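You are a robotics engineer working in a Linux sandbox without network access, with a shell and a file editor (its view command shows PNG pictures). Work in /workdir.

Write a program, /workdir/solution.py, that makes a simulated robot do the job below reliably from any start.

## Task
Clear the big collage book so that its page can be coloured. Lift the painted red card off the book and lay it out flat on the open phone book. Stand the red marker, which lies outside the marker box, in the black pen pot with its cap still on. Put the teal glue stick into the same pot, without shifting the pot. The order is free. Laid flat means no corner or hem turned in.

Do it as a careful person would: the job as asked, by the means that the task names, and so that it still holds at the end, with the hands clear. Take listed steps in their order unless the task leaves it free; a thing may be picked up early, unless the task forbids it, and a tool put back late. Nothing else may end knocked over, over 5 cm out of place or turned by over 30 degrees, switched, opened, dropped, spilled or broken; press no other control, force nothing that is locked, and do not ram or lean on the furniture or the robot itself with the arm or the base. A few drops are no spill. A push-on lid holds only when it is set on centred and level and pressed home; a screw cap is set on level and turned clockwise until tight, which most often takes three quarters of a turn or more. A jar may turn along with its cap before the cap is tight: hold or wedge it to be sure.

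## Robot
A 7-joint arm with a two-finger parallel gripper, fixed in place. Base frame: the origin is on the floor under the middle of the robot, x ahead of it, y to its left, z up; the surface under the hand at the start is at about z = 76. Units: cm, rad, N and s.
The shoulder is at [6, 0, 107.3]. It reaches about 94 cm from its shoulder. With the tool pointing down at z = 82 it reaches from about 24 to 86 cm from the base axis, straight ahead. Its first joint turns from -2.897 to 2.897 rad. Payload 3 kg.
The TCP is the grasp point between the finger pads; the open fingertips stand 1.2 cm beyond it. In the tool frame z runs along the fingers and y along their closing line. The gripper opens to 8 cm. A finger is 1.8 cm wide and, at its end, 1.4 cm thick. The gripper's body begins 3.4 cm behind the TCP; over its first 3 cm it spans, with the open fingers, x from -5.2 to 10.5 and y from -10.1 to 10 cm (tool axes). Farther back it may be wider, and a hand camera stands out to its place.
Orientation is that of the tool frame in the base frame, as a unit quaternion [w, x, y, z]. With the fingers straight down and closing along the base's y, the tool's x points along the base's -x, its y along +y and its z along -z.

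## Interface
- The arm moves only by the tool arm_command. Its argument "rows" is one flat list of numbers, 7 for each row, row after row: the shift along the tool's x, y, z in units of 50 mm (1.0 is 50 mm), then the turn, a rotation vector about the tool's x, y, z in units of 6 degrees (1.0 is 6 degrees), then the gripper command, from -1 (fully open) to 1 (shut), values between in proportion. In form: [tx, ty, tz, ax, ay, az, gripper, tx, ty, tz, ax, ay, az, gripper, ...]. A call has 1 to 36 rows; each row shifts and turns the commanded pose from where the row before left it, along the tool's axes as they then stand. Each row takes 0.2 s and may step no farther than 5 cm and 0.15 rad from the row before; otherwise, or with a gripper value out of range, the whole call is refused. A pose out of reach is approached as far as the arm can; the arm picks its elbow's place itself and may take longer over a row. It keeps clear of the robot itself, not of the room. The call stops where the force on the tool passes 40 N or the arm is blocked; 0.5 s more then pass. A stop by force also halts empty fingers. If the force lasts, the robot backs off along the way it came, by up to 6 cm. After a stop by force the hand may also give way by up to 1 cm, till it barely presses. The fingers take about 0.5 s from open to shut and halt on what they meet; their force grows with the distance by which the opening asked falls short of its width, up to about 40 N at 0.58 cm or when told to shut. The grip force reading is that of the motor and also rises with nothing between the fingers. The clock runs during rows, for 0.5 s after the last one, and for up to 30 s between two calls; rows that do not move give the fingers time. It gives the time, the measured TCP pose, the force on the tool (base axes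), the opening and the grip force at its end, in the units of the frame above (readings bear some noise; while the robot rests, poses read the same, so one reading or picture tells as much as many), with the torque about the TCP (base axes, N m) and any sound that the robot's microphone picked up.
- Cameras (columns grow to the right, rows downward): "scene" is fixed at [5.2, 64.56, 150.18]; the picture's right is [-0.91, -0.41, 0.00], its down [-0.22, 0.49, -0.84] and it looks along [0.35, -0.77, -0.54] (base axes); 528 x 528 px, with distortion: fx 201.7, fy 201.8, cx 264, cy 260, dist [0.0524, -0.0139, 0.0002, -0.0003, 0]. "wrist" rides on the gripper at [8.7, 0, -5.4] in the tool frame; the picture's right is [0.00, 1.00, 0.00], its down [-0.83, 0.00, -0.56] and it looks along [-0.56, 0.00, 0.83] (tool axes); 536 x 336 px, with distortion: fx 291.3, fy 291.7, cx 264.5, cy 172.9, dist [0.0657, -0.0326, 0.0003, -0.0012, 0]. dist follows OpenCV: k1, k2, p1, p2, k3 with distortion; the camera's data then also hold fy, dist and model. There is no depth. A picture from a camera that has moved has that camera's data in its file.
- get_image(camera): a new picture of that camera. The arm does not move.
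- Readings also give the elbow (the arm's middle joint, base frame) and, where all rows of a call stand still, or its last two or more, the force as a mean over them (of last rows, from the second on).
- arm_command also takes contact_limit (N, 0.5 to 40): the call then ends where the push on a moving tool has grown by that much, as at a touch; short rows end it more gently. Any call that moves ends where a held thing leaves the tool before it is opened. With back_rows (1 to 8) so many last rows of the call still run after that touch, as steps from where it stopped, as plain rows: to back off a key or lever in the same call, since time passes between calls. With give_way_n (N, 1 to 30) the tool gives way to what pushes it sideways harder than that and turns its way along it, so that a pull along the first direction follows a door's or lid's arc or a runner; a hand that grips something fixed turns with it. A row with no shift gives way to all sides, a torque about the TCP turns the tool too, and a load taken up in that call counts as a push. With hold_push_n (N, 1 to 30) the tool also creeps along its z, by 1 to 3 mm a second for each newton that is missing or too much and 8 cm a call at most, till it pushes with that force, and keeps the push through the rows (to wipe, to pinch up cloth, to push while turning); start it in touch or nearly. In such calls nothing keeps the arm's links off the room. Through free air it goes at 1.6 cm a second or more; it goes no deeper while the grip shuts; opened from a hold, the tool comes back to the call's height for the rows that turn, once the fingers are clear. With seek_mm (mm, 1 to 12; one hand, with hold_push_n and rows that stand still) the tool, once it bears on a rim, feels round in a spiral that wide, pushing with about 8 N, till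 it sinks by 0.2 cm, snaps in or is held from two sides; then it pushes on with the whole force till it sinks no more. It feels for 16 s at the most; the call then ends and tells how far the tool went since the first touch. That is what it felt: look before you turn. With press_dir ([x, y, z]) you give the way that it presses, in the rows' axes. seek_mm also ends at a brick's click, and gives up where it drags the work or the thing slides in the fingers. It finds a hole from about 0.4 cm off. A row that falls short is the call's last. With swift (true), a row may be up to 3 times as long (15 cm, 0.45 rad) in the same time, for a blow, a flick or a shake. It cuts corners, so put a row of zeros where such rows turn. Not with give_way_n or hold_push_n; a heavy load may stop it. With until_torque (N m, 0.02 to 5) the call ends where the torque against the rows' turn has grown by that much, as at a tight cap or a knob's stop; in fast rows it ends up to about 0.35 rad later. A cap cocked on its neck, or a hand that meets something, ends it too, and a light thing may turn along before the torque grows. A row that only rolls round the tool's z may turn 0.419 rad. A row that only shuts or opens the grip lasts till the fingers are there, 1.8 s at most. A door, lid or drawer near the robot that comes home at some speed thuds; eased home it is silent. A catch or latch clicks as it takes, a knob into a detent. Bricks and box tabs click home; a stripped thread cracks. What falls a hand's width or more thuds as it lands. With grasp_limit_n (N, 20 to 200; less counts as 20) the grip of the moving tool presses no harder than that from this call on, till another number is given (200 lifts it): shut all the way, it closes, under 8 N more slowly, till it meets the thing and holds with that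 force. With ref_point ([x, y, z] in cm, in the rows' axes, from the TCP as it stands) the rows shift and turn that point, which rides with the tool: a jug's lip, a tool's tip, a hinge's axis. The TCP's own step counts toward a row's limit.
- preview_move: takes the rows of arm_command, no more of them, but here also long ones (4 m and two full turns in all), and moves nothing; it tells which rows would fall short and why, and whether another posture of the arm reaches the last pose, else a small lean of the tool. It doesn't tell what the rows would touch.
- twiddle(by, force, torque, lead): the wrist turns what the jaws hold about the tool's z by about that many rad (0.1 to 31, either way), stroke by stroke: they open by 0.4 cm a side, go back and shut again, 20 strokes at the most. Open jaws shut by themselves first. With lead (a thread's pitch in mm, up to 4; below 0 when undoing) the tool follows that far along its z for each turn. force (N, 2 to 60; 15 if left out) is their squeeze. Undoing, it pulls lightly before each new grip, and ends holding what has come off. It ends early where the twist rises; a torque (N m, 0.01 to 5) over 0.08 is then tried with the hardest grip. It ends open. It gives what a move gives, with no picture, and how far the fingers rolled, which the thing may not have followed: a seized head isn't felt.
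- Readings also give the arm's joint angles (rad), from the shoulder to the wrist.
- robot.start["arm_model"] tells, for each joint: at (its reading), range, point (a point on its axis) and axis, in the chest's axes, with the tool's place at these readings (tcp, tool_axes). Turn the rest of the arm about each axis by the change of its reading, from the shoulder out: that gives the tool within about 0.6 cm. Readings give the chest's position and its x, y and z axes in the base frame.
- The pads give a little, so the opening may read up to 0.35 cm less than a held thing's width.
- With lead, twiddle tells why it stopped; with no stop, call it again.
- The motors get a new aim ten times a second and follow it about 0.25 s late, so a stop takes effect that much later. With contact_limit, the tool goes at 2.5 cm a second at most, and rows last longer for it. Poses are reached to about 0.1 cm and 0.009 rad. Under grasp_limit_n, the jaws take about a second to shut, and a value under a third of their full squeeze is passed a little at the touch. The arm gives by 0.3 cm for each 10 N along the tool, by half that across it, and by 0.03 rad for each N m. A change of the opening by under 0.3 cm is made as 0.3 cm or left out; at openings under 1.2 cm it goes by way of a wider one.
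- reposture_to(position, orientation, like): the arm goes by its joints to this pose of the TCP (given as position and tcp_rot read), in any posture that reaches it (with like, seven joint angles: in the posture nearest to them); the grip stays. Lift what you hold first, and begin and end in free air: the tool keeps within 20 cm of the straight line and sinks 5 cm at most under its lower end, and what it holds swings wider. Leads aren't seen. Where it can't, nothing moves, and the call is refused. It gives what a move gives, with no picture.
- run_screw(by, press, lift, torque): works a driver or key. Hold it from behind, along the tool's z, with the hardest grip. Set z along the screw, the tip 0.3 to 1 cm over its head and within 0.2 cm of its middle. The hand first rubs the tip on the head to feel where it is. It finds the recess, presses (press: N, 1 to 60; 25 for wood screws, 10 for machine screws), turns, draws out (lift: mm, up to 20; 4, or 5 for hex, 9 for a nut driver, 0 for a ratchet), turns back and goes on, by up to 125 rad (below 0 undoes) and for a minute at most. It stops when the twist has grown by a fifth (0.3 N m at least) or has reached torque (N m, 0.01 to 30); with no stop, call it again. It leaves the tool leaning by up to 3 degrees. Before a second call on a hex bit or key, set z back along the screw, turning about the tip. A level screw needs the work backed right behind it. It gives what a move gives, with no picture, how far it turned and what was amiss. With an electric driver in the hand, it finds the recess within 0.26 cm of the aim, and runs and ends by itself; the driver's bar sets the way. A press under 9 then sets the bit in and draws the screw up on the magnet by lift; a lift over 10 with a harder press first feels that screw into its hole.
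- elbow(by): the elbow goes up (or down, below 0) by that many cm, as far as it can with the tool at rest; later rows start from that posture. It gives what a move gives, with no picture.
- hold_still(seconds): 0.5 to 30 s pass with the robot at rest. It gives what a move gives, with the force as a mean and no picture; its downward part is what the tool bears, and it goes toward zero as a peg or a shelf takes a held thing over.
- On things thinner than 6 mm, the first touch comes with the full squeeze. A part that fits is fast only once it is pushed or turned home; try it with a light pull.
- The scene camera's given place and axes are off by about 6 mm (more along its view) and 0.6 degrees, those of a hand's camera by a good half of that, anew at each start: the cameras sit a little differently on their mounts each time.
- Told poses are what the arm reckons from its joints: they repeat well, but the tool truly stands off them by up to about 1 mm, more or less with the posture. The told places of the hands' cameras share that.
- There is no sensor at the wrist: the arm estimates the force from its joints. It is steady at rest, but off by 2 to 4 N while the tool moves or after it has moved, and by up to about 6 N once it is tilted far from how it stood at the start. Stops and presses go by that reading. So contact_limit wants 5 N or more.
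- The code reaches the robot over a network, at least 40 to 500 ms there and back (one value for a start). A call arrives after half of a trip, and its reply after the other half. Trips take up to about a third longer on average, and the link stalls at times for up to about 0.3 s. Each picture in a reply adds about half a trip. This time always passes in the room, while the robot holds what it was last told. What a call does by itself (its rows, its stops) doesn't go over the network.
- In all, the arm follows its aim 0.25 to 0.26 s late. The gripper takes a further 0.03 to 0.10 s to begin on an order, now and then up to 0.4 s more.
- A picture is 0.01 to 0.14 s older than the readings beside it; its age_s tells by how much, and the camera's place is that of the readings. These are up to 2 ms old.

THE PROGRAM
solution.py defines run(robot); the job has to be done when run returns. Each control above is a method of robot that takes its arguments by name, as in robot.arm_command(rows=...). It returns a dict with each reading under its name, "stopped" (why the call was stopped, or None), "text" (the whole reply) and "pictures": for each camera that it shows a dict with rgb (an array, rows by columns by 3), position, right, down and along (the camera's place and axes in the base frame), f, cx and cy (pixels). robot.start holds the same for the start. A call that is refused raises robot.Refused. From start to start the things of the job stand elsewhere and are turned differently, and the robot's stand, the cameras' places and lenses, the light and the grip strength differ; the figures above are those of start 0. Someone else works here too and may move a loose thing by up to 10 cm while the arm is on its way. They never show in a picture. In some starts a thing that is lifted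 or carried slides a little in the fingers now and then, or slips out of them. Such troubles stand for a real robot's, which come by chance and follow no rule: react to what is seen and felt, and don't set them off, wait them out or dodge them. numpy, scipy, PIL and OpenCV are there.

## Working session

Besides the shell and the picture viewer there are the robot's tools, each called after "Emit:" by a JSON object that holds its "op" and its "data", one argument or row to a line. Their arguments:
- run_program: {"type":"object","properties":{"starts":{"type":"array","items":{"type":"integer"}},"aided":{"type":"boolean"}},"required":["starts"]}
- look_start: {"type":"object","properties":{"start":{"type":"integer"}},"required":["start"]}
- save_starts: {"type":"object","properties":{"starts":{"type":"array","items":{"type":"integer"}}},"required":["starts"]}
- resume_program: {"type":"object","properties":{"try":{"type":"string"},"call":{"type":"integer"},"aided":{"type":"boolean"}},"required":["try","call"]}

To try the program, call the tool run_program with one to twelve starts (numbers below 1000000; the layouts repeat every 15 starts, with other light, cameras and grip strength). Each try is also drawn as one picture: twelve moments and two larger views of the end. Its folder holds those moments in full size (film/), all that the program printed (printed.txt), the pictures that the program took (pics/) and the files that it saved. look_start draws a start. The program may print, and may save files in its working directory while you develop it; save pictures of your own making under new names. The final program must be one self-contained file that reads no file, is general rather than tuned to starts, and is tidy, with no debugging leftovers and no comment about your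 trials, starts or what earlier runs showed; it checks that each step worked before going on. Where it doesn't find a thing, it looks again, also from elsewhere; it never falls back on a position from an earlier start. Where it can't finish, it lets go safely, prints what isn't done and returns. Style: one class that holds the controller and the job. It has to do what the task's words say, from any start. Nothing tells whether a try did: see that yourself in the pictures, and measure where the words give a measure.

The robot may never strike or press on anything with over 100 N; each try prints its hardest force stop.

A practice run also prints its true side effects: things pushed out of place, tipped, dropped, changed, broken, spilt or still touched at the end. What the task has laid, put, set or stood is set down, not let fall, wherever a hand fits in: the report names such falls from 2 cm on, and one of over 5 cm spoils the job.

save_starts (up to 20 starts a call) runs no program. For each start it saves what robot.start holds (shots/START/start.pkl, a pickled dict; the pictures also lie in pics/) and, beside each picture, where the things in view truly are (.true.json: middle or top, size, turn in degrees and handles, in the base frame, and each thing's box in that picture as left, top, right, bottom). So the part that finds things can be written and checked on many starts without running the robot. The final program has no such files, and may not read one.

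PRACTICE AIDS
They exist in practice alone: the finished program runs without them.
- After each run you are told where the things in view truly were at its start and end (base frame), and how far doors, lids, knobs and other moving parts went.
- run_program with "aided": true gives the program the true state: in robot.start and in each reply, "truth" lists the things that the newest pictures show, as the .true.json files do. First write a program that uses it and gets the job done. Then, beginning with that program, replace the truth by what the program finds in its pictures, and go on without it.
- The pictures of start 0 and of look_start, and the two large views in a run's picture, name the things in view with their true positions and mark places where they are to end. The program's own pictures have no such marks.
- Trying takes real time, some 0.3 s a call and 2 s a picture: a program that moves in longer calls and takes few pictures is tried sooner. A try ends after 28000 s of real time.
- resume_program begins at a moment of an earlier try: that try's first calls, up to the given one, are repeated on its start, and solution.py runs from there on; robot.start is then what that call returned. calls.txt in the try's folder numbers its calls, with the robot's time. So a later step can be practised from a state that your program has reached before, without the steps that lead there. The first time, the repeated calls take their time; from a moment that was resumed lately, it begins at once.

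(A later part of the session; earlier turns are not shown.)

Emit:
{"op": "run_program", "data": {
  "starts": [102,100,105,87],
  "aided": true
}}

```text
start 102: the program ran to its end; ended at 167 s after 95 calls; force stops 0; side effects: none; picture: runs/037_start102/film.png
truly, at the start (base frame, cm): painted red card middle [70.0, 33.2, 78.2], its own corners [[62.9, 43.1, 78.1], [63.0, 23.1, 78.1], [77.2, 23.3, 78.1], [77.0, 43.2, 78.1]], 100% lying open; open phone book top [70.1, 9.6, 77.0], turned -90.0 degrees; red marker middle [47.0, 50.0, 76.9], turned -87.0 degrees; teal glue stick middle [88.6, 18.8, 77.3], turned 153.0 degrees; pen pot middle [45.8, 15.8, 80.9], turned 27.0 degrees
truly, at the end (base frame, cm): painted red card middle [70.0, 33.2, 78.2], its own corners [[62.9, 43.1, 78.1], [63.0, 23.1, 78.1], [77.2, 23.3, 78.1], [77.0, 43.2, 78.1]], 100% lying open; open phone book top [70.0, 9.6, 77.0], turned -90.0 degrees; red marker middle [47.0, 50.0, 76.9], turned -87.0 degrees; pot top [45.8, 15.8, 76.4], turned 27.0 degrees; teal glue stick middle [45.8, 16.0, 80.9], turned 22.0 degrees; pen pot middle [45.8, 15.8, 80.9], turned 27.0 degrees; knob of the teal glue stick middle [45.8, 16.0, 84.6], turned to 181.0 degrees (shut 0.0, open 720.0); cap of the teal glue stick middle [45.8, 16.0, 77.6], turned 22.0 degrees; cap of the green marker middle [57.6, 45.9, 79.0], turned -179.0 degrees; cap of the blue marker middle [59.4, 46.0, 79.0], turned 0.0 degrees; cap of the orange marker middle [61.2, 46.0, 79.0], turned 1.0 degrees; tuck flap of the marker box middle [66.0, 41.2, 78.8], turned to 94.0 degrees (shut 0.0, open 90.0); cap of the purple marker middle [63.2, 46.0, 79.0], turned -179.0 degrees; cap of the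 red marker middle [52.1, 50.0, 77.1], turned -87.0 degrees; lid of the marker box middle [66.0, 42.9, 78.4], turned to 74.0 degrees (shut 0.0, open 180.0); cap of the brown marker middle [65.0, 46.1, 79.0], turned 0.0 degrees
truly, parts that move: tuck flap of the marker box turns from 0 (shut) to 90 (open) degrees: 94 at the start, 94 to 94 on the way, 94 at the end; quilt page of the glue book turns from 0 (shut) to 180 (open) degrees: -0 at the start, -0 to -0 on the way, -0 at the end; second page of the glue book turns from 0 (shut) to 180 (open) degrees: -0 at the start, -0 to -0 on the way, -0 at the end; third page of the glue book turns from 0 (shut) to 180 (open) degrees: -0 at the start, -0 to -0 on the way, -0 at the end; lid of the marker box turns from 0 (shut) to 180 (open) degrees: 74 at the start, 74 to 74 on the way, 74 at the end; knob of the teal glue stick turns from 0 (shut) to 720 (open) degrees: 180 at the start, 180 to 181.1 on the way, 181 at the end; knob of the plum glue stick turns from 0 (shut) to 720 (open) degrees: 180 at the start, 180 to 180 on the way, 180 at the end

start 100: the program ran to its end; ended at 186 s after 104 calls; force stops 0; side effects: none; picture: runs/037_start100/film.png
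truly, at the start (base frame, cm): painted red card middle [65.0, 38.2, 78.2], its own corners [[57.9, 48.1, 78.1], [58.0, 28.1, 78.1], [72.2, 28.3, 78.1], [72.0, 48.2, 78.1]], 100% lying open; open phone book top [65.1, 14.6, 77.0], turned -90.0 degrees; red marker middle [42.0, 55.0, 76.9], turned -87.0 degrees; pot top [35.3, 18.2, 76.4], turned 5.0 degrees; teal glue stick middle [83.6, 23.8, 77.3], turned 153.0 degrees; pen pot middle [35.3, 18.2, 80.9], turned 5.0 degrees
truly, at the end (base frame, cm): painted red card middle [65.0, 38.2, 78.2], its own corners [[57.9, 48.1, 78.1], [58.0, 28.1, 78.1], [72.2, 28.3, 78.1], [72.0, 48.2, 78.1]], 100% lying open; open phone book top [65.1, 14.6, 77.0], turned -90.0 degrees; red marker middle [42.0, 55.0, 76.9], turned -87.0 degrees; pot top [35.3, 18.2, 76.4], turned 5.0 degrees; teal glue stick middle [35.5, 18.0, 80.9], turned 116.0 degrees; pen pot middle [35.3, 18.2, 80.9], turned 5.0 degrees; knob of the teal glue stick middle [35.5, 18.0, 84.6], turned to 186.4 degrees (shut 0.0, open 720.0); cap of the teal glue stick middle [35.5, 18.0, 77.6], turned 116.0 degrees; cap of the green marker middle [52.6, 50.9, 79.0], turned -179.0 degrees; cap of the blue marker middle [54.4, 51.0, 79.0], turned 0.0 degrees; cap of the red marker middle [47.1, 55.0, 77.1], turned -87.0 degrees; cap of the orange marker middle [56.2, 51.0, 79.0], turned 1.0 degrees; cap of the purple marker middle [58.2, 51.0, 79.0], turned -179.0 degrees; tuck flap of the marker box middle [61.0, 46.2, 78.8], turned to 94.0 degrees (shut 0.0, open 90.0); green marker middle [52.5, 56.0, 78.9], turned -179.0 degrees; lid of the marker box middle [61.0, 47.9, 78.4], turned to 74.0 degrees (shut 0.0, open 180.0)
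truly, parts that move: quilt page of the glue book turns from 0 (shut) to 180 (open) degrees: -0 at the start, -0 to -0 on the way, -0 at the end; second page of the glue book turns from 0 (shut) to 180 (open) degrees: -0 at the start, -0 to -0 on the way, -0 at the end; third page of the glue book turns from 0 (shut) to 180 (open) degrees: -0 at the start, -0 to -0 on the way, -0 at the end; tuck flap of the marker box turns from 0 (shut) to 90 (open) degrees: 94 at the start, 94 to 94 on the way, 94 at the end; lid of the marker box turns from 0 (shut) to 180 (open) degrees: 74 at the start, 74 to 74 on the way, 74 at the end; knob of the teal glue stick turns from 0 (shut) to 720 (open) degrees: 180 at the start, 180 to 186.4 on the way, 186.4 at the end; knob of the plum glue stick turns from 0 (shut) to 720 (open) degrees: 180 at the start, 180 to 180 on the way, 180 at the end

start 105: the program ran to its end; ended at 237 s after 130 calls; force stops 0; side effects: none; picture: runs/037_start105/film.png
truly, at the start (base frame, cm): painted red card middle [70.0, 23.2, 78.2], its own corners [[62.8, 33.1, 78.1], [63.0, 13.1, 78.1], [77.2, 13.3, 78.1], [77.0, 33.2, 78.1]], 100% lying open; open phone book top [70.1, -0.4, 77.0], turned -90.0 degrees; red marker middle [47.0, 40.0, 76.9], turned -87.0 degrees; pot top [32.3, 12.5, 76.4], turned -88.0 degrees; teal glue stick middle [88.6, 8.8, 77.3], turned 153.0 degrees; pen pot middle [32.3, 12.5, 80.9], turned -88.0 degrees; cap of the green marker middle [57.6, 35.9, 79.0], turned -179.0 degrees; cap of the blue marker middle [59.4, 36.0, 79.0], turned 0.0 degrees; cap of the red marker middle [52.1, 40.0, 77.1], turned -87.0 degrees; cap of the orange marker middle [61.2, 36.0, 79.0], turned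 1.0 degrees
truly, at the end (base frame, cm): painted red card middle [70.0, 23.2, 78.2], its own corners [[62.8, 33.1, 78.1], [63.0, 13.1, 78.1], [77.2, 13.3, 78.1], [77.0, 33.2, 78.1]], 100% lying open; red marker middle [31.1, 13.9, 82.9], turned -129.0 degrees; teal glue stick middle [32.9, 12.1, 80.9], turned 141.0 degrees; pen pot middle [32.3, 12.5, 80.9], turned -88.0 degrees; cap of the red marker middle [31.1, 13.9, 88.0], turned -129.0 degrees; knob of the teal glue stick middle [32.9, 12.1, 84.6], turned to 180.0 degrees (shut 0.0, open 720.0); cap of the teal glue stick middle [32.9, 12.1, 77.6], turned 141.0 degrees; cap of the green marker middle [57.6, 35.9, 79.0], turned -179.0 degrees; cap of the blue marker middle [59.4, 36.0, 79.0], turned 0.0 degrees; green marker middle [57.5, 41.0, 78.9], turned -179.0 degrees; cap of the orange marker middle [61.2, 36.0, 79.0], turned 1.0 degrees; blue marker middle [59.3, 41.1, 79.0], turned 0.0 degrees; cap of the purple marker middle [63.2, 36.0, 79.0], turned -179.0 degrees; orange marker middle [61.1, 41.1, 78.9], turned 1.0 degrees; cap of the brown marker middle [65.0, 36.1, 79.0], turned 0.0 degrees; tuck flap of the marker box middle [66.0, 31.2, 78.8], turned to 94.0 degrees (shut 0.0, open 90.0)
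truly, parts that move: tuck flap of the marker box turns from 0 (shut) to 90 (open) degrees: 94 at the start, 94 to 94 on the way, 94 at the end; lid of the marker box turns from 0 (shut) to 180 (open) degrees: 74 at the start, 74 to 74 on the way, 74 at the end; quilt page of the glue book turns from 0 (shut) to 180 (open) degrees: -0 at the start, -0 to -0 on the way, -0 at the end; second page of the glue book turns from 0 (shut) to 180 (open) degrees: -0 at the start, -0 to -0 on the way, -0 at the end; third page of the glue book turns from 0 (shut) to 180 (open) degrees: -0 at the start, -0 to -0 on the way, -0 at the end; knob of the teal glue stick turns from 0 (shut) to 720 (open) degrees: 180 at the start, 180 to 180 on the way, 180 at the end; knob of the plum glue stick turns from 0 (shut) to 720 (open) degrees: 180 at the start, 180 to 180 on the way, 180 at the end

start 87: the program ran to its end; ended at 365 s after 175 calls; force stops 0; side effects: none; picture: runs/037_start87/film.png
truly, at the start (base frame, cm): painted red card middle [70.0, 33.2, 78.2], its own corners [[62.8, 43.1, 78.1], [63.0, 23.1, 78.1], [77.2, 23.3, 78.1], [77.0, 43.3, 78.1]], 100% lying open; open phone book top [70.1, 9.6, 77.0], turned -90.0 degrees; red marker middle [46.9, 50.0, 76.9], turned -87.0 degrees; pot top [45.8, 15.8, 76.4], turned 27.0 degrees; teal glue stick middle [88.6, 18.8, 77.3], turned 153.0 degrees; pen pot middle [45.8, 15.8, 80.9], turned 27.0 degrees; cap of the green marker middle [57.6, 45.9, 79.0], turned -179.0 degrees; cap of the red marker middle [52.0, 50.0, 77.1], turned -87.0 degrees; cap of the blue marker middle [59.4, 46.0, 79.0], turned 0.0 degrees; green marker middle [57.5, 51.0, 78.9], turned -179.0 degrees; cap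 of the orange marker middle [61.2, 46.0, 79.0], turned 1.0 degrees; blue marker middle [59.3, 51.1, 79.0], turned 0.0 degrees; cap of the purple marker middle [63.2, 46.0, 79.0], turned -179.0 degrees; orange marker middle [61.1, 51.1, 78.9], turned 1.0 degrees
truly, at the end (base frame, cm): painted red card middle [70.0, 33.2, 78.2], its own corners [[62.8, 43.1, 78.1], [63.0, 23.1, 78.1], [77.2, 23.3, 78.1], [77.0, 43.3, 78.1]], 100% lying open; open phone book top [70.1, 9.6, 77.0], turned -90.0 degrees; red marker middle [46.9, 50.0, 76.9], turned -87.0 degrees; pot top [45.8, 15.8, 76.4], turned 27.0 degrees; teal glue stick middle [45.8, 16.3, 80.7], turned 80.0 degrees; pen pot middle [45.8, 15.8, 80.9], turned 27.0 degrees; knob of the teal glue stick middle [45.9, 18.4, 83.8], turned to 183.2 degrees (shut 0.0, open 720.0); cap of the teal glue stick middle [45.7, 14.5, 77.9], turned 80.0 degrees; striped paper tape middle [64.5, -2.7, 76.7], turned -90.0 degrees; top page of the phone book middle [70.1, 9.6, 77.0], its own corners [[56.4, 19.1, 77.0], [56.1, 0.4, 77.0], [83.8, 0.1, 77.0], [84.1, 18.7, 77.0]], 100% lying open; old phone book middle [70.5, 10.5, 77.0], turned -90.0 degrees; torn snippet of cream paper middle [71.9, 2.6, 77.0], its own corners [[71.2, 3.4, 77.0], [71.0, 2.3, 77.0], [72.6, 1.9, 77.0], [72.9, 3.0, 77.0]], 100% lying open; blue paper tape middle [81.0, -7.0, 76.7], turned -90.0 degrees; quilt page of the glue book middle [70.7, 33.7, 78.1], turned to -0.0 degrees (shut 0.0, open 180.0); second page of the glue book middle [70.7, 33.7, 78.0], turned to -0.0 degrees (shut 0.0, open 180.0); third page of the glue book middle [70.7, 33.7, 77.9], turned to -0.0 degrees (shut 0.0, open 180.0)
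truly, parts that move: tuck flap of the marker box turns from 0 (shut) to 90 (open) degrees: 94 at the start, 94 to 94 on the way, 94 at the end; quilt page of the glue book turns from 0 (shut) to 180 (open) degrees: -0 at the start, -0 to -0 on the way, -0 at the end; second page of the glue book turns from 0 (shut) to 180 (open) degrees: -0 at the start, -0 to -0 on the way, -0 at the end; third page of the glue book turns from 0 (shut) to 180 (open) degrees: -0 at the start, -0 to -0 on the way, -0 at the end; lid of the marker box turns from 0 (shut) to 180 (open) degrees: 74 at the start, 74 to 74 on the way, 74 at the end; front half of the glue book turns from 180 (shut) to 0 (open) degrees: -0 at the start, -0 to -0 on the way, -0 at the end; knob of the teal glue stick turns from 0 (shut) to 720 (open) degrees: 180 at the start, 180 to 183.7 on the way, 183.2 at the end; knob of the plum glue stick turns from 0 (shut) to 720 (open) degrees: 180 at the start, 180 to 180 on the way, 180 at the end
```

```bash
cd /workdir; for d in runs/037_*; do echo == $d; grep "plan_grasp\|plan_nudge\|confirm\|RESULT\|RAISED\|left the\|lay_aside\|40 N" $d/log.txt | sed 's/\[[^]]*\]//g' | cut -c1-120; done
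```

```text
== runs/037_start100
50s c25 p9 plan_grasp (glue stick) -> ((-2.30 1 42 0) 3.30 ) 
60s c30 p10 confirm (glue stick) -> True 
RESULT first pick True
96s c50 p13 plan_grasp (glue stick) -> ((-2.30 1 42 0) 3.30 ) 
105s c55 p14 confirm (glue stick) -> True 
170s c93 p24 plan_grasp (marker) -> ((-3.80 1 11 0) 3.70 ) 
178s c98 p25 confirm (marker) -> False 
178s c98 close_on (marker (-3.80 1 11 0) 3.70 ) RAISED RuntimeError('the marker has been moved')
178s c98 pick_stick (marker) RAISED RuntimeError('the marker has been moved')
RESULT None None
== runs/037_start102
49s c23 p9 plan_grasp (glue stick) -> ((-1.52 1 42 0) 3.30 ) 
60s c28 p10 confirm (glue stick) -> True 
RESULT first pick True
94s c48 p13 plan_grasp (glue stick) -> ((-2.30 1 42 0) 3.30 ) 
102s c53 p14 confirm (glue stick) -> True 
153s c84 p22 plan_grasp (marker) -> ((-3.80 1 11 0) 3.70 ) 
159s c89 p23 confirm (marker) -> False 
159s c89 close_on (marker (-3.80 1 11 0) 3.70 ) RAISED RuntimeError('the marker has been moved')
159s c89 pick_stick (marker) RAISED RuntimeError('the marker has been moved')
RESULT None None
== runs/037_start105
48s c23 p9 plan_grasp (glue stick) -> ((-2.30 1 42 0) 4.20 ) 
57s c28 p10 confirm (glue stick) -> True 
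   stop 35 arm_command   stopped in row 5: the held thing left the tool; the commanded pose is 
68s c35 pick_stick (glue stick) RAISED RuntimeError('the glue stick slipped out of the fingers')
RESULT first pick False
84s c45 p13 plan_grasp (glue stick) -> ((-2.30 1 42 0) 3.30 ) 
93s c50 p14 confirm (glue stick) -> True 
152s c81 p22 plan_grasp (marker) -> ((-3.80 1 11 0) 3.70 ) 
159s c86 p23 confirm (marker) -> False 
159s c86 close_on (marker (-3.80 1 11 0) 3.70 ) RAISED RuntimeError('the marker has been moved')
159s c86 pick_stick (marker) RAISED RuntimeError('the marker has been moved')
176s c98 p28 plan_grasp (marker) -> ((-3.80 1 11 0) 3.70 ) 
184s c103 p29 confirm (marker) -> True 
RESULT None None
== runs/037_start87
55s c23 p9 plan_grasp (glue stick) -> ((-2.30 1 42 0) 4.20 ) 
66s c28 p10 confirm (glue stick) -> True 
RESULT first pick True
108s c48 p13 plan_grasp (glue stick) -> ((-2.30 1 42 0) 3.30 ) 
118s c53 p14 confirm (glue stick) -> True 
214s c94 p25 lay_aside (glue stick 42) -> None 
237s c108 p30 plan_grasp (glue stick) -> ((-2.30 1 22 0) 4.20 ) 
250s c113 p31 confirm (glue stick) -> True 
342s c162 p46 plan_grasp (marker) -> ((-3.80 1 11 0) 3.70 ) 
351s c167 p47 confirm (marker) -> False 
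351s c167 close_on (marker (-3.80 1 11 0) 3.70 ) RAISED RuntimeError('the marker has been moved')
351s c167 pick_stick (marker) RAISED RuntimeError('the marker has been moved')
RESULT None None
```

```bash
cd /workdir; wc -l src/*; cat src/f_sticks.py
```

```text
   66 src/a2_patterns.py
   57 src/a_head.py
   20 src/b0_init.py
   56 src/b2_clear.py
  127 src/b_arm.py
   21 src/c_look.py
  191 src/d_see.py
  164 src/e_card.py
  394 src/f_sticks.py
 1096 total
    # ---------------------------------------------------------------- the glue stick and the marker

    @staticmethod
    def on_tips(point, heading, lean):
        """The pose with the fingertips level with a point, and the fingers leaning toward a heading."""
        tips = TIP * np.cos(np.radians(lean)) + 0.9 * np.sin(np.radians(abs(lean)))
        return point + UP * tips, tool(heading + 180, -lean)

    def grasp_pose(self, name, along, down, lean, skew):
        """The fingers on a lying stick, leaning toward the end that is to go down."""
        centre, heading = self.places[name]
        grip = centre + toward(heading) * along
        grip[2] = max(self.ground(centre), self.ground(grip))
        return self.on_tips(grip, heading + 90 - 90 * down + skew, lean)

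    def fitting_grasps(self, name, grasps):
        """Those of the grasps that have not failed and have room, each with its cost and opening."""
        radius, half = STICKS[name]["radius"], STICKS[name]["half"]
        centre, heading = self.places[name]
        others = set(self.places) - {name}
        for cost, along, down, lean, skew in grasps:
            place, rotation = self.grasp_pose(name, along, down, lean, skew)
            if any(np.linalg.norm(place - old) < 1.0 and np.linalg.norm(rotation - old_rotation) < 0.5
                   for old, old_rotation in self.failed_grasps):
                continue
            # Fingers that come at a skew turn the stick as they shut.
            turned = np.outer(np.linspace(-half, half, 12) - along, toward(heading + skew))
            if skew and self.room(centre + toward(heading) * along + turned, others) < radius - 0.1:
                continue
            to_books = self.body_room(place, rotation, others - {"pot"})
            to_pot = self.room(place + self.body @ rotation.T, ["pot"])
            if to_books < 0.15 or to_pot < 0.4:
                continue
            cost += 30 * (max(0.5 - to_books, 0) + max(0.9 - to_pot, 0))
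            for play in np.array([2.2, 1.3]) + abs(skew) / 11:
                fingers = place + self.fingers(2 * radius + play + 0.3) @ rotation.T
                propped = max((self.ground(fingers) - fingers[:, 2]).max() - 0.2, 0)
                if propped < 1.0 and self.room(fingers, set(self.places) - set(BOOKS)) > 0.3:
                    yield cost + 60 * propped - 4 * play, 2 * radius + play, (along, down, lean, skew)

    def plan_grasp(self, name):
        """A grasp that leads into the pot, the more lean the better, or else any grasp; or None."""
        stick = STICKS[name]
        proper = [(shunned - lean, along, down, lean, 0) for along, down, shunned in stick["grips"]
                  for lean in range(stick["lean"], -1, -2)]
        makeshift = [(abs(skew) + 3 * along * down + abs(lean - 20) / 2, along, down, lean, skew)
                     for along in np.linspace(-0.7, 0.7, 5) * stick["half"] for down in (1, -1)
                     for lean in (-22, 0, 15, 30, 42) for skew in (0, -20, 20, -40, 40)]
        for grasps in (proper, makeshift):
            for _, opening, grasp in sorted(self.fitting_grasps(name, grasps)):
                place, rotation = self.grasp_pose(name, *grasp)
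                posture = self.safe_posture(place, rotation, 0.12)
                if posture is not None and self.posture(place + UP * 16, rotation)[1] > 0.05:
                    return grasp, opening, posture
        return None

    def ways_out(self, name):
        """Pushes on a stick's ends, the best first: (the end, the heading from it, the stroke)."""
        radius, half = STICKS[name]["radius"], STICKS[name]["half"]
        centre, heading = self.places[name]
        others = set(self.places) - {name}
        pushes = []
        for inward, veer, length in itertools.product((heading, heading + 180), range(-24, 25, 12), (8, 4)):
            end = np.array([*(centre - toward(inward) * half)[:2], self.ground(centre)])
            stroke = toward(inward + veer) * length
            axis = np.linspace(end, end + toward(inward) * 2 * half, 12) + UP * radius
            rooms = [self.room(axis + stroke * share, others) for share in np.linspace(0, 1, 7)]
            if min(rooms) > min(rooms[0], radius) - 0.2:
                goal = centre + stroke
                gain = min(rooms[-1], 4) + min(self.room(axis + stroke, ["pot"]), 11) / 2 - abs(veer) / 25
                outlying = max(np.hypot(*goal[:2]) - 80, 0) + max(NEAREST - goal[0], 0)
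                pushes.append((outlying - gain, end, inward, stroke))
        return [push[1:] for push in sorted(pushes, key=lambda push: push[0])]

    def plan_nudge(self, name):
        """The shut fingers' path for the best push that has room, their rotation, and a posture."""
        others = set(self.places) - {name}
        hands = sorted(itertools.product(range(-180, 180, 30), (0, 20, -22, 40), (0, -0.9, 0.9)),
                       key=lambda hand: 40 * bool(hand[0] % 90) + np.abs(hand) @ [0.11, 0.25, 20])
        for end, inward, stroke in self.ways_out(name):
            for swing, lean, aside in hands:
                touch, rotation = self.on_tips(end + toward(inward + 90) * aside, inward + swing, lean)
                fingers = self.fingers(0) @ rotation.T
                low = fingers[:, 2] + touch[2] < end[2] + 2 * STICKS[name]["radius"]
                touch = touch + UP * 0.4 - toward(inward) * (fingers[low] @ toward(inward)).max()
                path = [touch - toward(inward), touch, touch + stroke]
                if all(self.body_room(place, rotation, others) > 0.4
                       and self.room(place + fingers, others) > 0.15
                       for place in (path[0], *np.linspace(*path[1:], 4))):
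                    posture = self.safe_posture(path[0], rotation, 0.12)
                    if posture is not None and self.posture(path[-1], rotation)[1] > 0.05:
                        return path, rotation, posture
        raise RuntimeError(f"there is no room to take the {name}")

    def nudge(self, name):
        """Pushes a stick out of a place where it cannot be taken."""
        (start, *path), rotation, posture = self.plan_nudge(name)
        self.set_jaws(0)
        if self.travel(start + UP * 7, rotation, posture) and self.move(start + UP * 0.5, contact_limit=6):
            self.touch_down(start[2] - 0.8)
            lift = UP * (self.position[2] + 0.45 - start[2])
            self.follow([(place + lift, rotation, 0) for place in (start, *path)], step=0.3, contact_limit=6)
            self.shift(UP * 3 + (start - path[0]) / 2, step=1.0)
        self.let_go()

    def holds_stick(self, name):
        return abs(self.width - 2 * STICKS[name]["radius"] + 0.1) < 0.4

    def check_hold(self, name):
        """Ends the step if the stick is gone, and has it sought under the hand first."""
        if not self.holds_stick(name):
            self.glimpses[name] = 0.0, self.position, 0.0
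            raise RuntimeError(f"the {name} slipped out of the fingers")

    def close_on(self, name, grasp, opening, posture):
        """Goes down round a stick and shuts the fingers; tells whether they hold it."""
        place, rotation = self.grasp_pose(name, *grasp)
        self.set_jaws(opening)
        if not self.travel(place + UP * 7, rotation, posture):
            return False
        if not self.confirm(name):
            raise RuntimeError(f"the {name} has been moved")
        place, rotation = self.grasp_pose(name, *grasp)
        self.move(place + UP * 6, rotation)
        if not self.move(place + UP * 1.2, contact_limit=8):
            return False
        self.touch_down(place[2] - 0.6)
        self.move(self.position + UP * 0.15, rotation)
        self.set_jaws(0)
        return self.holds_stick(name)

    def pick_stick(self, name):
        """Takes a stick; returns a picture of it in the hand, its foot and its direction there."""
        stick = STICKS[name]
        for _ in range(4):
            self.find(name)
            plan = self.plan_grasp(name)
            if plan:
                break
            self.nudge(name)
        else:
            raise RuntimeError(f"the {name} does not come free")
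        along, down, lean, skew = grasp = plan[0]
        planned = self.grasp_pose(name, *grasp)
        if not self.close_on(name, *plan):
            self.failed_grasps.append(planned)
            raise RuntimeError(f"the fingers did not get hold of the {name}")
        place, rotation = self.grasp_pose(name, *grasp)
        self.held = name, lean
        centre, heading = self.places.pop(name)
        direction = toward(heading + skew) * down
        height = self.ground(centre) + stick["radius"] + min(self.position[2] - place[2], 0.3)
        foot = np.array([*place[:2], height]) + direction * (stick["half"] - along * down) - self.position
        taken = self.snap(), rotation.T @ foot * [1, 0, 1], rotation.T @ direction
        # The way up leads inward, so that a stick that falls stays within reach.
        inward = np.array([*place[:2] * min(68 / np.hypot(*place[:2]), 1), DESK + 17])
        if not (self.shift(UP * 4, step=1.0) and self.move(inward)):
            self.check_hold(name)
        self.rise()
        return taken

    @staticmethod
    def front(name, foot, direction):
        """Points on the side of a held stick that faces the camera."""
        side = np.array([0.0, 1.0, 0.0])
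        angles = np.radians(np.arange(-50, 51, 12.5))[:, None]
        ring = np.cos(angles) * np.cross(side, direction) + np.sin(angles) * side
        axis = foot - np.arange(0.5, foot @ direction - 0.3, 0.07)[:, None] * direction
        return (axis[:, None] + ring * STICKS[name]["radius"]).reshape(-1, 3)

    def print_at(self, picture, points, blur, depth):
        """The detail that a picture shows at rows of points in the tool frame, NaN where unseen."""
        detail = (cv2.GaussianBlur(picture["logs"], (0, 0), blur)
                  - cv2.GaussianBlur(picture["logs"], (0, 0), blur, sigmaY=depth))
        place, rotation = picture["hand"]
        columns, rows = self.pixels(picture, place + points @ rotation.T)
        return cv2.remap(detail, columns, rows, cv2.INTER_LINEAR, borderValue=(np.nan,) * 3)

    def in_hand(self, name, picture, first, foot, direction):
        """The held stick's foot and direction, by where its print has gone since it was taken."""
        self.check_hold(name)
        points = self.front(name, foot, direction)
        points = points[np.isfinite(self.print_at(first, points[None], 1, 2)[0, :, 0])]
        best = np.zeros(3)
        for blur, spans in ((4.0, [(-25, 70, 39), (-2, 2, 27), (-0.6, 0.6, 5)]),
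                            (1.5, [(-4, 4, 9), (-0.2, 0.2, 11), (-0.3, 0.3, 9)])):
            slips = best + list(itertools.product(*(np.linspace(*span) for span in spans)))
            pivots = turn("y", -slips[:, :1])
            shifts = slips[:, 1:] @ [direction, np.cross([0, 1, 0], direction)]
            then = self.print_at(first, points[None], blur, 14).ravel()
            now = self.print_at(picture, (points + shifts[:, None]) @ pivots.transpose(0, 2, 1), blur, 14)
            now = np.nan_to_num(now).reshape(len(slips), -1)
            fits = now @ then / (np.linalg.norm(now, axis=1) * np.linalg.norm(then) + 1e-6)
            index = np.argmax(fits - 0.15 * slips[:, 2] ** 2)
            best = slips[index]
        if fits[index] < 0.4:
            raise RuntimeError(f"the {name} has twisted in the fingers")
        return pivots[index] @ (foot + shifts[index]), pivots[index] @ direction

    def behind_mesh(self, name, before, foot, direction):
        """Whether the pot's wire mesh has come in front of the held stick since a picture."""
        points = self.front(name, foot, direction)
        points = points[None, points @ direction > 2.5]
        then, now = (self.print_at(picture, points, 1.5, 6).mean(2) for picture in (before, self.snap()))
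        then, now = then[np.isfinite(then + now)], now[np.isfinite(then + now)]
        return np.median(np.abs(now - then * (then @ now) / (then @ then))) > 0.045

    def ways_in(self, name, foot, direction):
        """Poses at heading 0 with the foot low in the pot and the hand clear of it, with a cost."""
        radius = STICKS[name]["radius"]
        pot = self.places["pot"][0]
        upright = np.degrees(np.arctan2(direction[0], direction[2]))
        for tilt in (8, 13, 18, 23):
            rotation = tool(0, upright - tilt)
            shaft = np.outer(np.linspace(-0.3, -2 * STICKS[name]["half"], 25), rotation @ direction)
            hand = (np.vstack([self.fingers(2 * radius + 0.5), self.body]) - foot) @ rotation.T
            for ahead, aside in itertools.product(np.arange(-2.2, 1.0, 0.4), (-1.4, 0.0, 1.4)):
                for drop in np.arange(0.2, 4.1, 0.2):
                    low = pot + [ahead, aside, drop + radius * np.sin(np.radians(tilt))]
                    play = self.room(low + shaft, ["pot"]) - radius
                    if play < 0.35:
                        break
                    room = self.room(low + hand, ["pot"])
                    if room > 0.4:
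                        cost = drop + 2 * max(0.9 - play, 0) + max(1.0 - room, 0) / 2 + tilt / 40
                        yield cost, low - pot - rotation @ foot, rotation, low - pot + shaft
                        break

    def plan_release(self, name, foot, direction, inside, tried):
        """The best way into the pot, clear of what stands in it and round it, from a side not tried."""
        pot = self.places["pot"][0]
        headings = [way for way in range(0, 360, 15) if all(abs(wrapped(way - old)) > 35 for old in tried)]
        poses = []
        for cost, offset, rotation, shaft in self.ways_in(name, foot, direction):
            for heading in headings:
                spin, crowding = turn("z", heading), 0.0
                if inside is not None:
                    apart = (pot + shaft @ spin.T)[:, None] - inside
                    apart[..., 2] = np.maximum(apart[..., 2], 0)
                    gap = np.linalg.norm(apart, axis=2).min() - sum(s["radius"] for s in STICKS.values())
                    crowding = 3 * max(0.9 - gap, 0)
                awkward = abs(abs(wrapped(heading - heading_of(pot))) - 70) / 300
                poses.append((cost + crowding + awkward, heading, pot + spin @ offset, spin @ rotation))
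        refused = []
        for _, heading, place, rotation in sorted(poses, key=lambda pose: pose[0]):
            if refused.count(heading) < 4:
                if self.body_room(place, rotation, set(self.places) - {"pot"}) > 1.0:
                    posture = self.safe_posture(place, rotation, 0.25)
                    if posture is not None and self.posture(place + UP * HOVER, rotation)[1] > 0.2:
                        return heading, place, rotation, posture
                refused.append(heading)
        raise RuntimeError(f"there is no room to put the {name} into the pot")

    def enter_pot(self, name, taken, inside, tried):
        """Lowers the held stick into the pot and tells whether it is in there."""
        if tried:
            self.find("pot")
        foot, direction = self.in_hand(name, self.snap(), *taken)
        heading, place, rotation, posture = self.plan_release(name, foot, direction, inside, tried)
        if self.travel(place + UP * HOVER, rotation, posture):
            picture = self.snap()
            if np.linalg.norm(self.in_hand(name, picture, *taken)[0] - foot) > 0.9:
                return False
            if self.move(place + UP * 5, contact_limit=6):
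                self.move(place, step=0.3, contact_limit=6)
            if not self.holds_stick(name):
                return True
            if self.position[2] < place[2] + 1.5 and self.behind_mesh(name, picture, foot, direction):
                return True
        self.check_hold(name)
        tried.append(heading)
        self.rise()
        return False

    def pot_stick(self, name):
        self.find("pot")
        inside = self.glue_in_pot() if name == "marker" else None
        taken, tried = self.pick_stick(name), []
        if not any(self.ways_in(name, *taken[1:])):
            raise RuntimeError(f"the {name} is not held near enough to an end")
        if not any(self.enter_pot(name, taken, inside, tried) for _ in range(5)):
            raise RuntimeError(f"something is in the way of the {name}")
        self.set_jaws(2 * STICKS[name]["radius"] + 0.5, rows=4)
        self.shift(UP * 2.5, step=0.5)
        self.set_jaws(2 * STICKS[name]["radius"] + 2)
        self.shift(UP * 3 - self.rotation[:, 2] * 2, step=1.0)

    def seen_in_pot(self, picture, tint, height, radius):
        """Where a tint shows inside the pot, taken to lie at that height over its floor."""
        centre, cells = self.places["pot"][0] + UP * height, int(radius / 0.1)
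        view = self.top_view(picture, [tint], centre, 0, (cells, cells), 0.1)[tint]
        offsets = (np.argwhere(view > 0.5) - cells) * 0.1
        return centre + np.c_[offsets, np.zeros(len(offsets))][np.hypot(*offsets.T) < radius]

    def glue_in_pot(self):
        """Points along the glue stick as the last picture of the pot shows it in there, or None."""
        cap, body, knob = (self.seen_in_pot(self.picture, *part) for part in
                           (("pale", 1.5, 3.4), ("teal", 4.5, 3.4), ("red", 8.0, 3.7)))
        if len(body) + len(knob) < 80:
            return None
        parts = [np.median(part, 0) for part in (cap, body, knob) if len(part) > 30]
        floor = self.places["pot"][0][2]
        return np.linspace([*parts[0][:2], floor + 0.8], [*parts[-1][:2], floor + 8.0], 15)

    def side_views(self):
        """Pictures of the pot from one side and then from the other."""
        for aside in (13, -13):
            yield self.look(self.places["pot"][0], LOOKS["pot"]["distance"], aside=aside)

    def glue_is_in(self):
        self.find("pot")
        return any(len(self.seen_in_pot(picture, "teal", 5.5, 3.4)) > 60
                   for picture in itertools.chain([self.picture], self.side_views()))

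    def marker_is_in(self):
        """Whether two views agree on a red end that stands well over the pot's rim."""
        pot, _ = self.find("pot")
        for side in self.side_views():
            for height in np.arange(11.5, 14.6, 0.5):
                reds = [self.top_view(picture, ["red"], pot + UP * height, 0, (60, 60), 0.1)["red"]
                        for picture in (self.picture, side)]
                if (np.minimum(*reds) > 0.5).sum() > 20:
                    return True
        return False

    # ---------------------------------------------------------------- the job

    def lay_aside(self, name, lean):
        """Sets the held stick down on a part of the desk that has room all round."""
        spots = [np.array([NEAREST + 6, y, DESK]) for y in range(-14, 47, 4)]
        spot = max(spots, key=lambda at: min(self.room(at[None], self.places), 12) - abs(at[1] - 28) / 100)
        place, rotation = self.on_tips(spot, heading_of(spot), lean)
        self.glimpses[name] = 0.0, spot, 0.0
        self.travel(place + UP * 8, rotation, self.posture(place, rotation)[0])
        if self.holds_stick(name):
            self.move([*self.aim[0][:2], place[2] + 0.15], step=0.4, contact_limit=6)

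    def let_go(self):
        """Lays down a stick that is still held, and takes the hand clear."""
        if self.opening == 0 and self.width > 0.6 and self.held:
            self.lay_aside(*self.held)
        if self.opening == 0:
            self.set_jaws(self.width + 2, rows=4)
        self.held = None
        self.rise()
        self.set_jaws(OPEN)

    def attempt(self, step, is_done):
        """Does a step until it is seen to be done or keeps failing; returns what went wrong, or None."""
        troubles = []
        for _ in range(10):
            try:
                step()
                troubles.append("it did not come to lie where it should")
            except (RuntimeError, self.robot.Refused) as error:
                troubles.append(str(error))
            self.let_go()
            if self.is_seen(is_done):
                return None
            if troubles.count(troubles[-1]) == 5:
                break
        return troubles[-1]

    def is_seen(self, check):
        try:
            return check()
        except (RuntimeError, self.robot.Refused):
            return False

    def prepare(self):
        """Looks round, so that the things near the books are known before the hand goes down."""
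        self.set_jaws(OPEN)
        for view in SURVEY[:3]:
            self.survey(*view)
        self.is_seen(self.calibrate)
        self.is_seen(lambda: self.find("marker"))

    def work(self):
        self.prepare()
        card = self.attempt(self.move_card, self.card_is_laid)
        glue = self.attempt(lambda: self.pot_stick("glue stick"), self.glue_is_in)
        marker = self.attempt(lambda: self.pot_stick("marker"), self.marker_is_in)
        if not card and not self.is_seen(self.card_is_laid):
            card = self.attempt(self.move_card, self.card_is_laid)
        self.rise()
        for trouble, failure in ((card, "the card is not laid out on the phone book"),
                                 (glue, "the glue stick is not in the pot"),
                                 (marker, "the marker is not in the pot")):
            if trouble:
                print(f"Not done: {failure}; {trouble}.")


def run(robot):
    Job(robot).work()
```

```bash
cd /workdir; cat dev/build.sh dev/off.py dev/e19.py dev/pm.py dev/pp.py; ls runs | tail -30
```

```text
#!/bin/bash
cd /workdir; cat src/a_head.py src/a2_patterns.py src/b0_init.py src/b_arm.py src/b2_clear.py src/c_look.py src/d_see.py src/e_card.py src/f_sticks.py > final.py
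if [ "$1" = final ]; then cp final.py solution.py; else
(cat final.py; echo "TRACE='refine follow travel calibrate push_card plan_scoop lift_card lay_card card_is_laid plan_grasp plan_nudge confirm close_on reposture lay_aside pick_stick plan_release glue_is_in marker_is_in in_hand behind_mesh enter_pot'.split()"; echo "def DEV(job): job.work()"; [ -n "$1" ] && cat dev/$1; cat dev/wrap.py) > solution.py; fi; python3 -m py_compile solution.py
import sys,pickle,time,glob,re,numpy as np
sys.path.insert(0,'/workdir'); from final import *
np.set_printoptions(precision=2,suppress=True,linewidth=170)
class R:
    start=pickle.load(open('/workdir/shots/0/start.pkl','rb'))
    def get_image(camera): return {'pictures':{'wrist':R.pic}}
def job(d):
    j=Job(R); j.gains=j.white_balance(pickle.load(open(d+'/p01.pkl','rb'))[0]['rgb']); return j
def load(j,f):
    R.pic,j.position,j.rotation,j.T,j.width=pickle.load(open(f,'rb')); return j.snap()
# sticks only; the first doubt of each stick is forced, and the glue stick is let go low once
def DEV(j):
    j.prepare(); j.find('collage book'); j.find_phone_book(); j.find('card')
    real=Job.refine; n={}
    def ref(self,name,*a,**k):
        r=real(self,name,*a,**k)
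        return (0.1,*r[1:]) if k and name=='marker' else r
    Job.refine=ref
    t=j.is_seen(lambda:j.pick_stick('glue stick')); log('RESULT first pick',bool(t)); 
    if t:
        p=np.array([*j.places['collage book'][0][:2],0])+[31,-17,0]; j.held=None
        q,r=j.on_tips(np.array([*p[:2],DESK+1.5]),63,42); j.travel(q+UP*7,r,j.posture(q,r)[0]); j.move(q,contact_limit=8)
        j.glimpses['glue stick']=0,j.position,0
    j.let_go()
    log('RESULT',j.attempt(lambda:j.pot_stick('glue stick'),j.glue_is_in),j.attempt(lambda:j.pot_stick('marker'),j.marker_is_in))
import sys,pickle,cv2,numpy as np
cols=int(sys.argv[1]); sc=float(sys.argv[2]); ims=[]
for f in sys.argv[3:]:
    a=pickle.load(open(f,'rb'))[0]['rgb'][:,:,::-1]; a=cv2.resize(a,None,fx=sc,fy=sc,interpolation=cv2.INTER_AREA)
    cv2.putText(a,'/'.join(f.split('/')[-2:])[4:-4],(4,14),0,0.45,(0,255,255),1); ims.append(a)
while len(ims)%cols: ims.append(ims[0]*0)
cv2.imwrite('/workdir/dev/m.png',np.vstack([np.hstack(ims[i:i+cols]) for i in range(0,len(ims),cols)]))
import sys,cv2,numpy as np
cols=int(sys.argv[1]); sc=float(sys.argv[2]); ims=[]
for f in sys.argv[3:]:
    a=cv2.resize(cv2.imread(f),None,fx=sc,fy=sc,interpolation=cv2.INTER_AREA)
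    cv2.putText(a,f.split('/')[1][4:]+' '+f.split('/')[-1][:3],(4,14),0,0.45,(0,255,255),1); ims.append(a)
while len(ims)%cols: ims.append(ims[0]*0)
cv2.imwrite('/workdir/dev/m.png',np.vstack([np.hstack(ims[i:i+cols]) for i in range(0,len(ims),cols)]))
032_start93
032_start94
032_start95
033_start85
033_start87
033_start90
033_start94
034_start85
034_start87
034_start90
034_start94
035_start100
035_start101
035_start102
035_start103
035_start104
035_start105
035_start106
035_start107
035_start96
035_start97
035_start98
035_start99
036_start100
036_start102
036_start105
037_start100
037_start102
037_start105
037_start87
```

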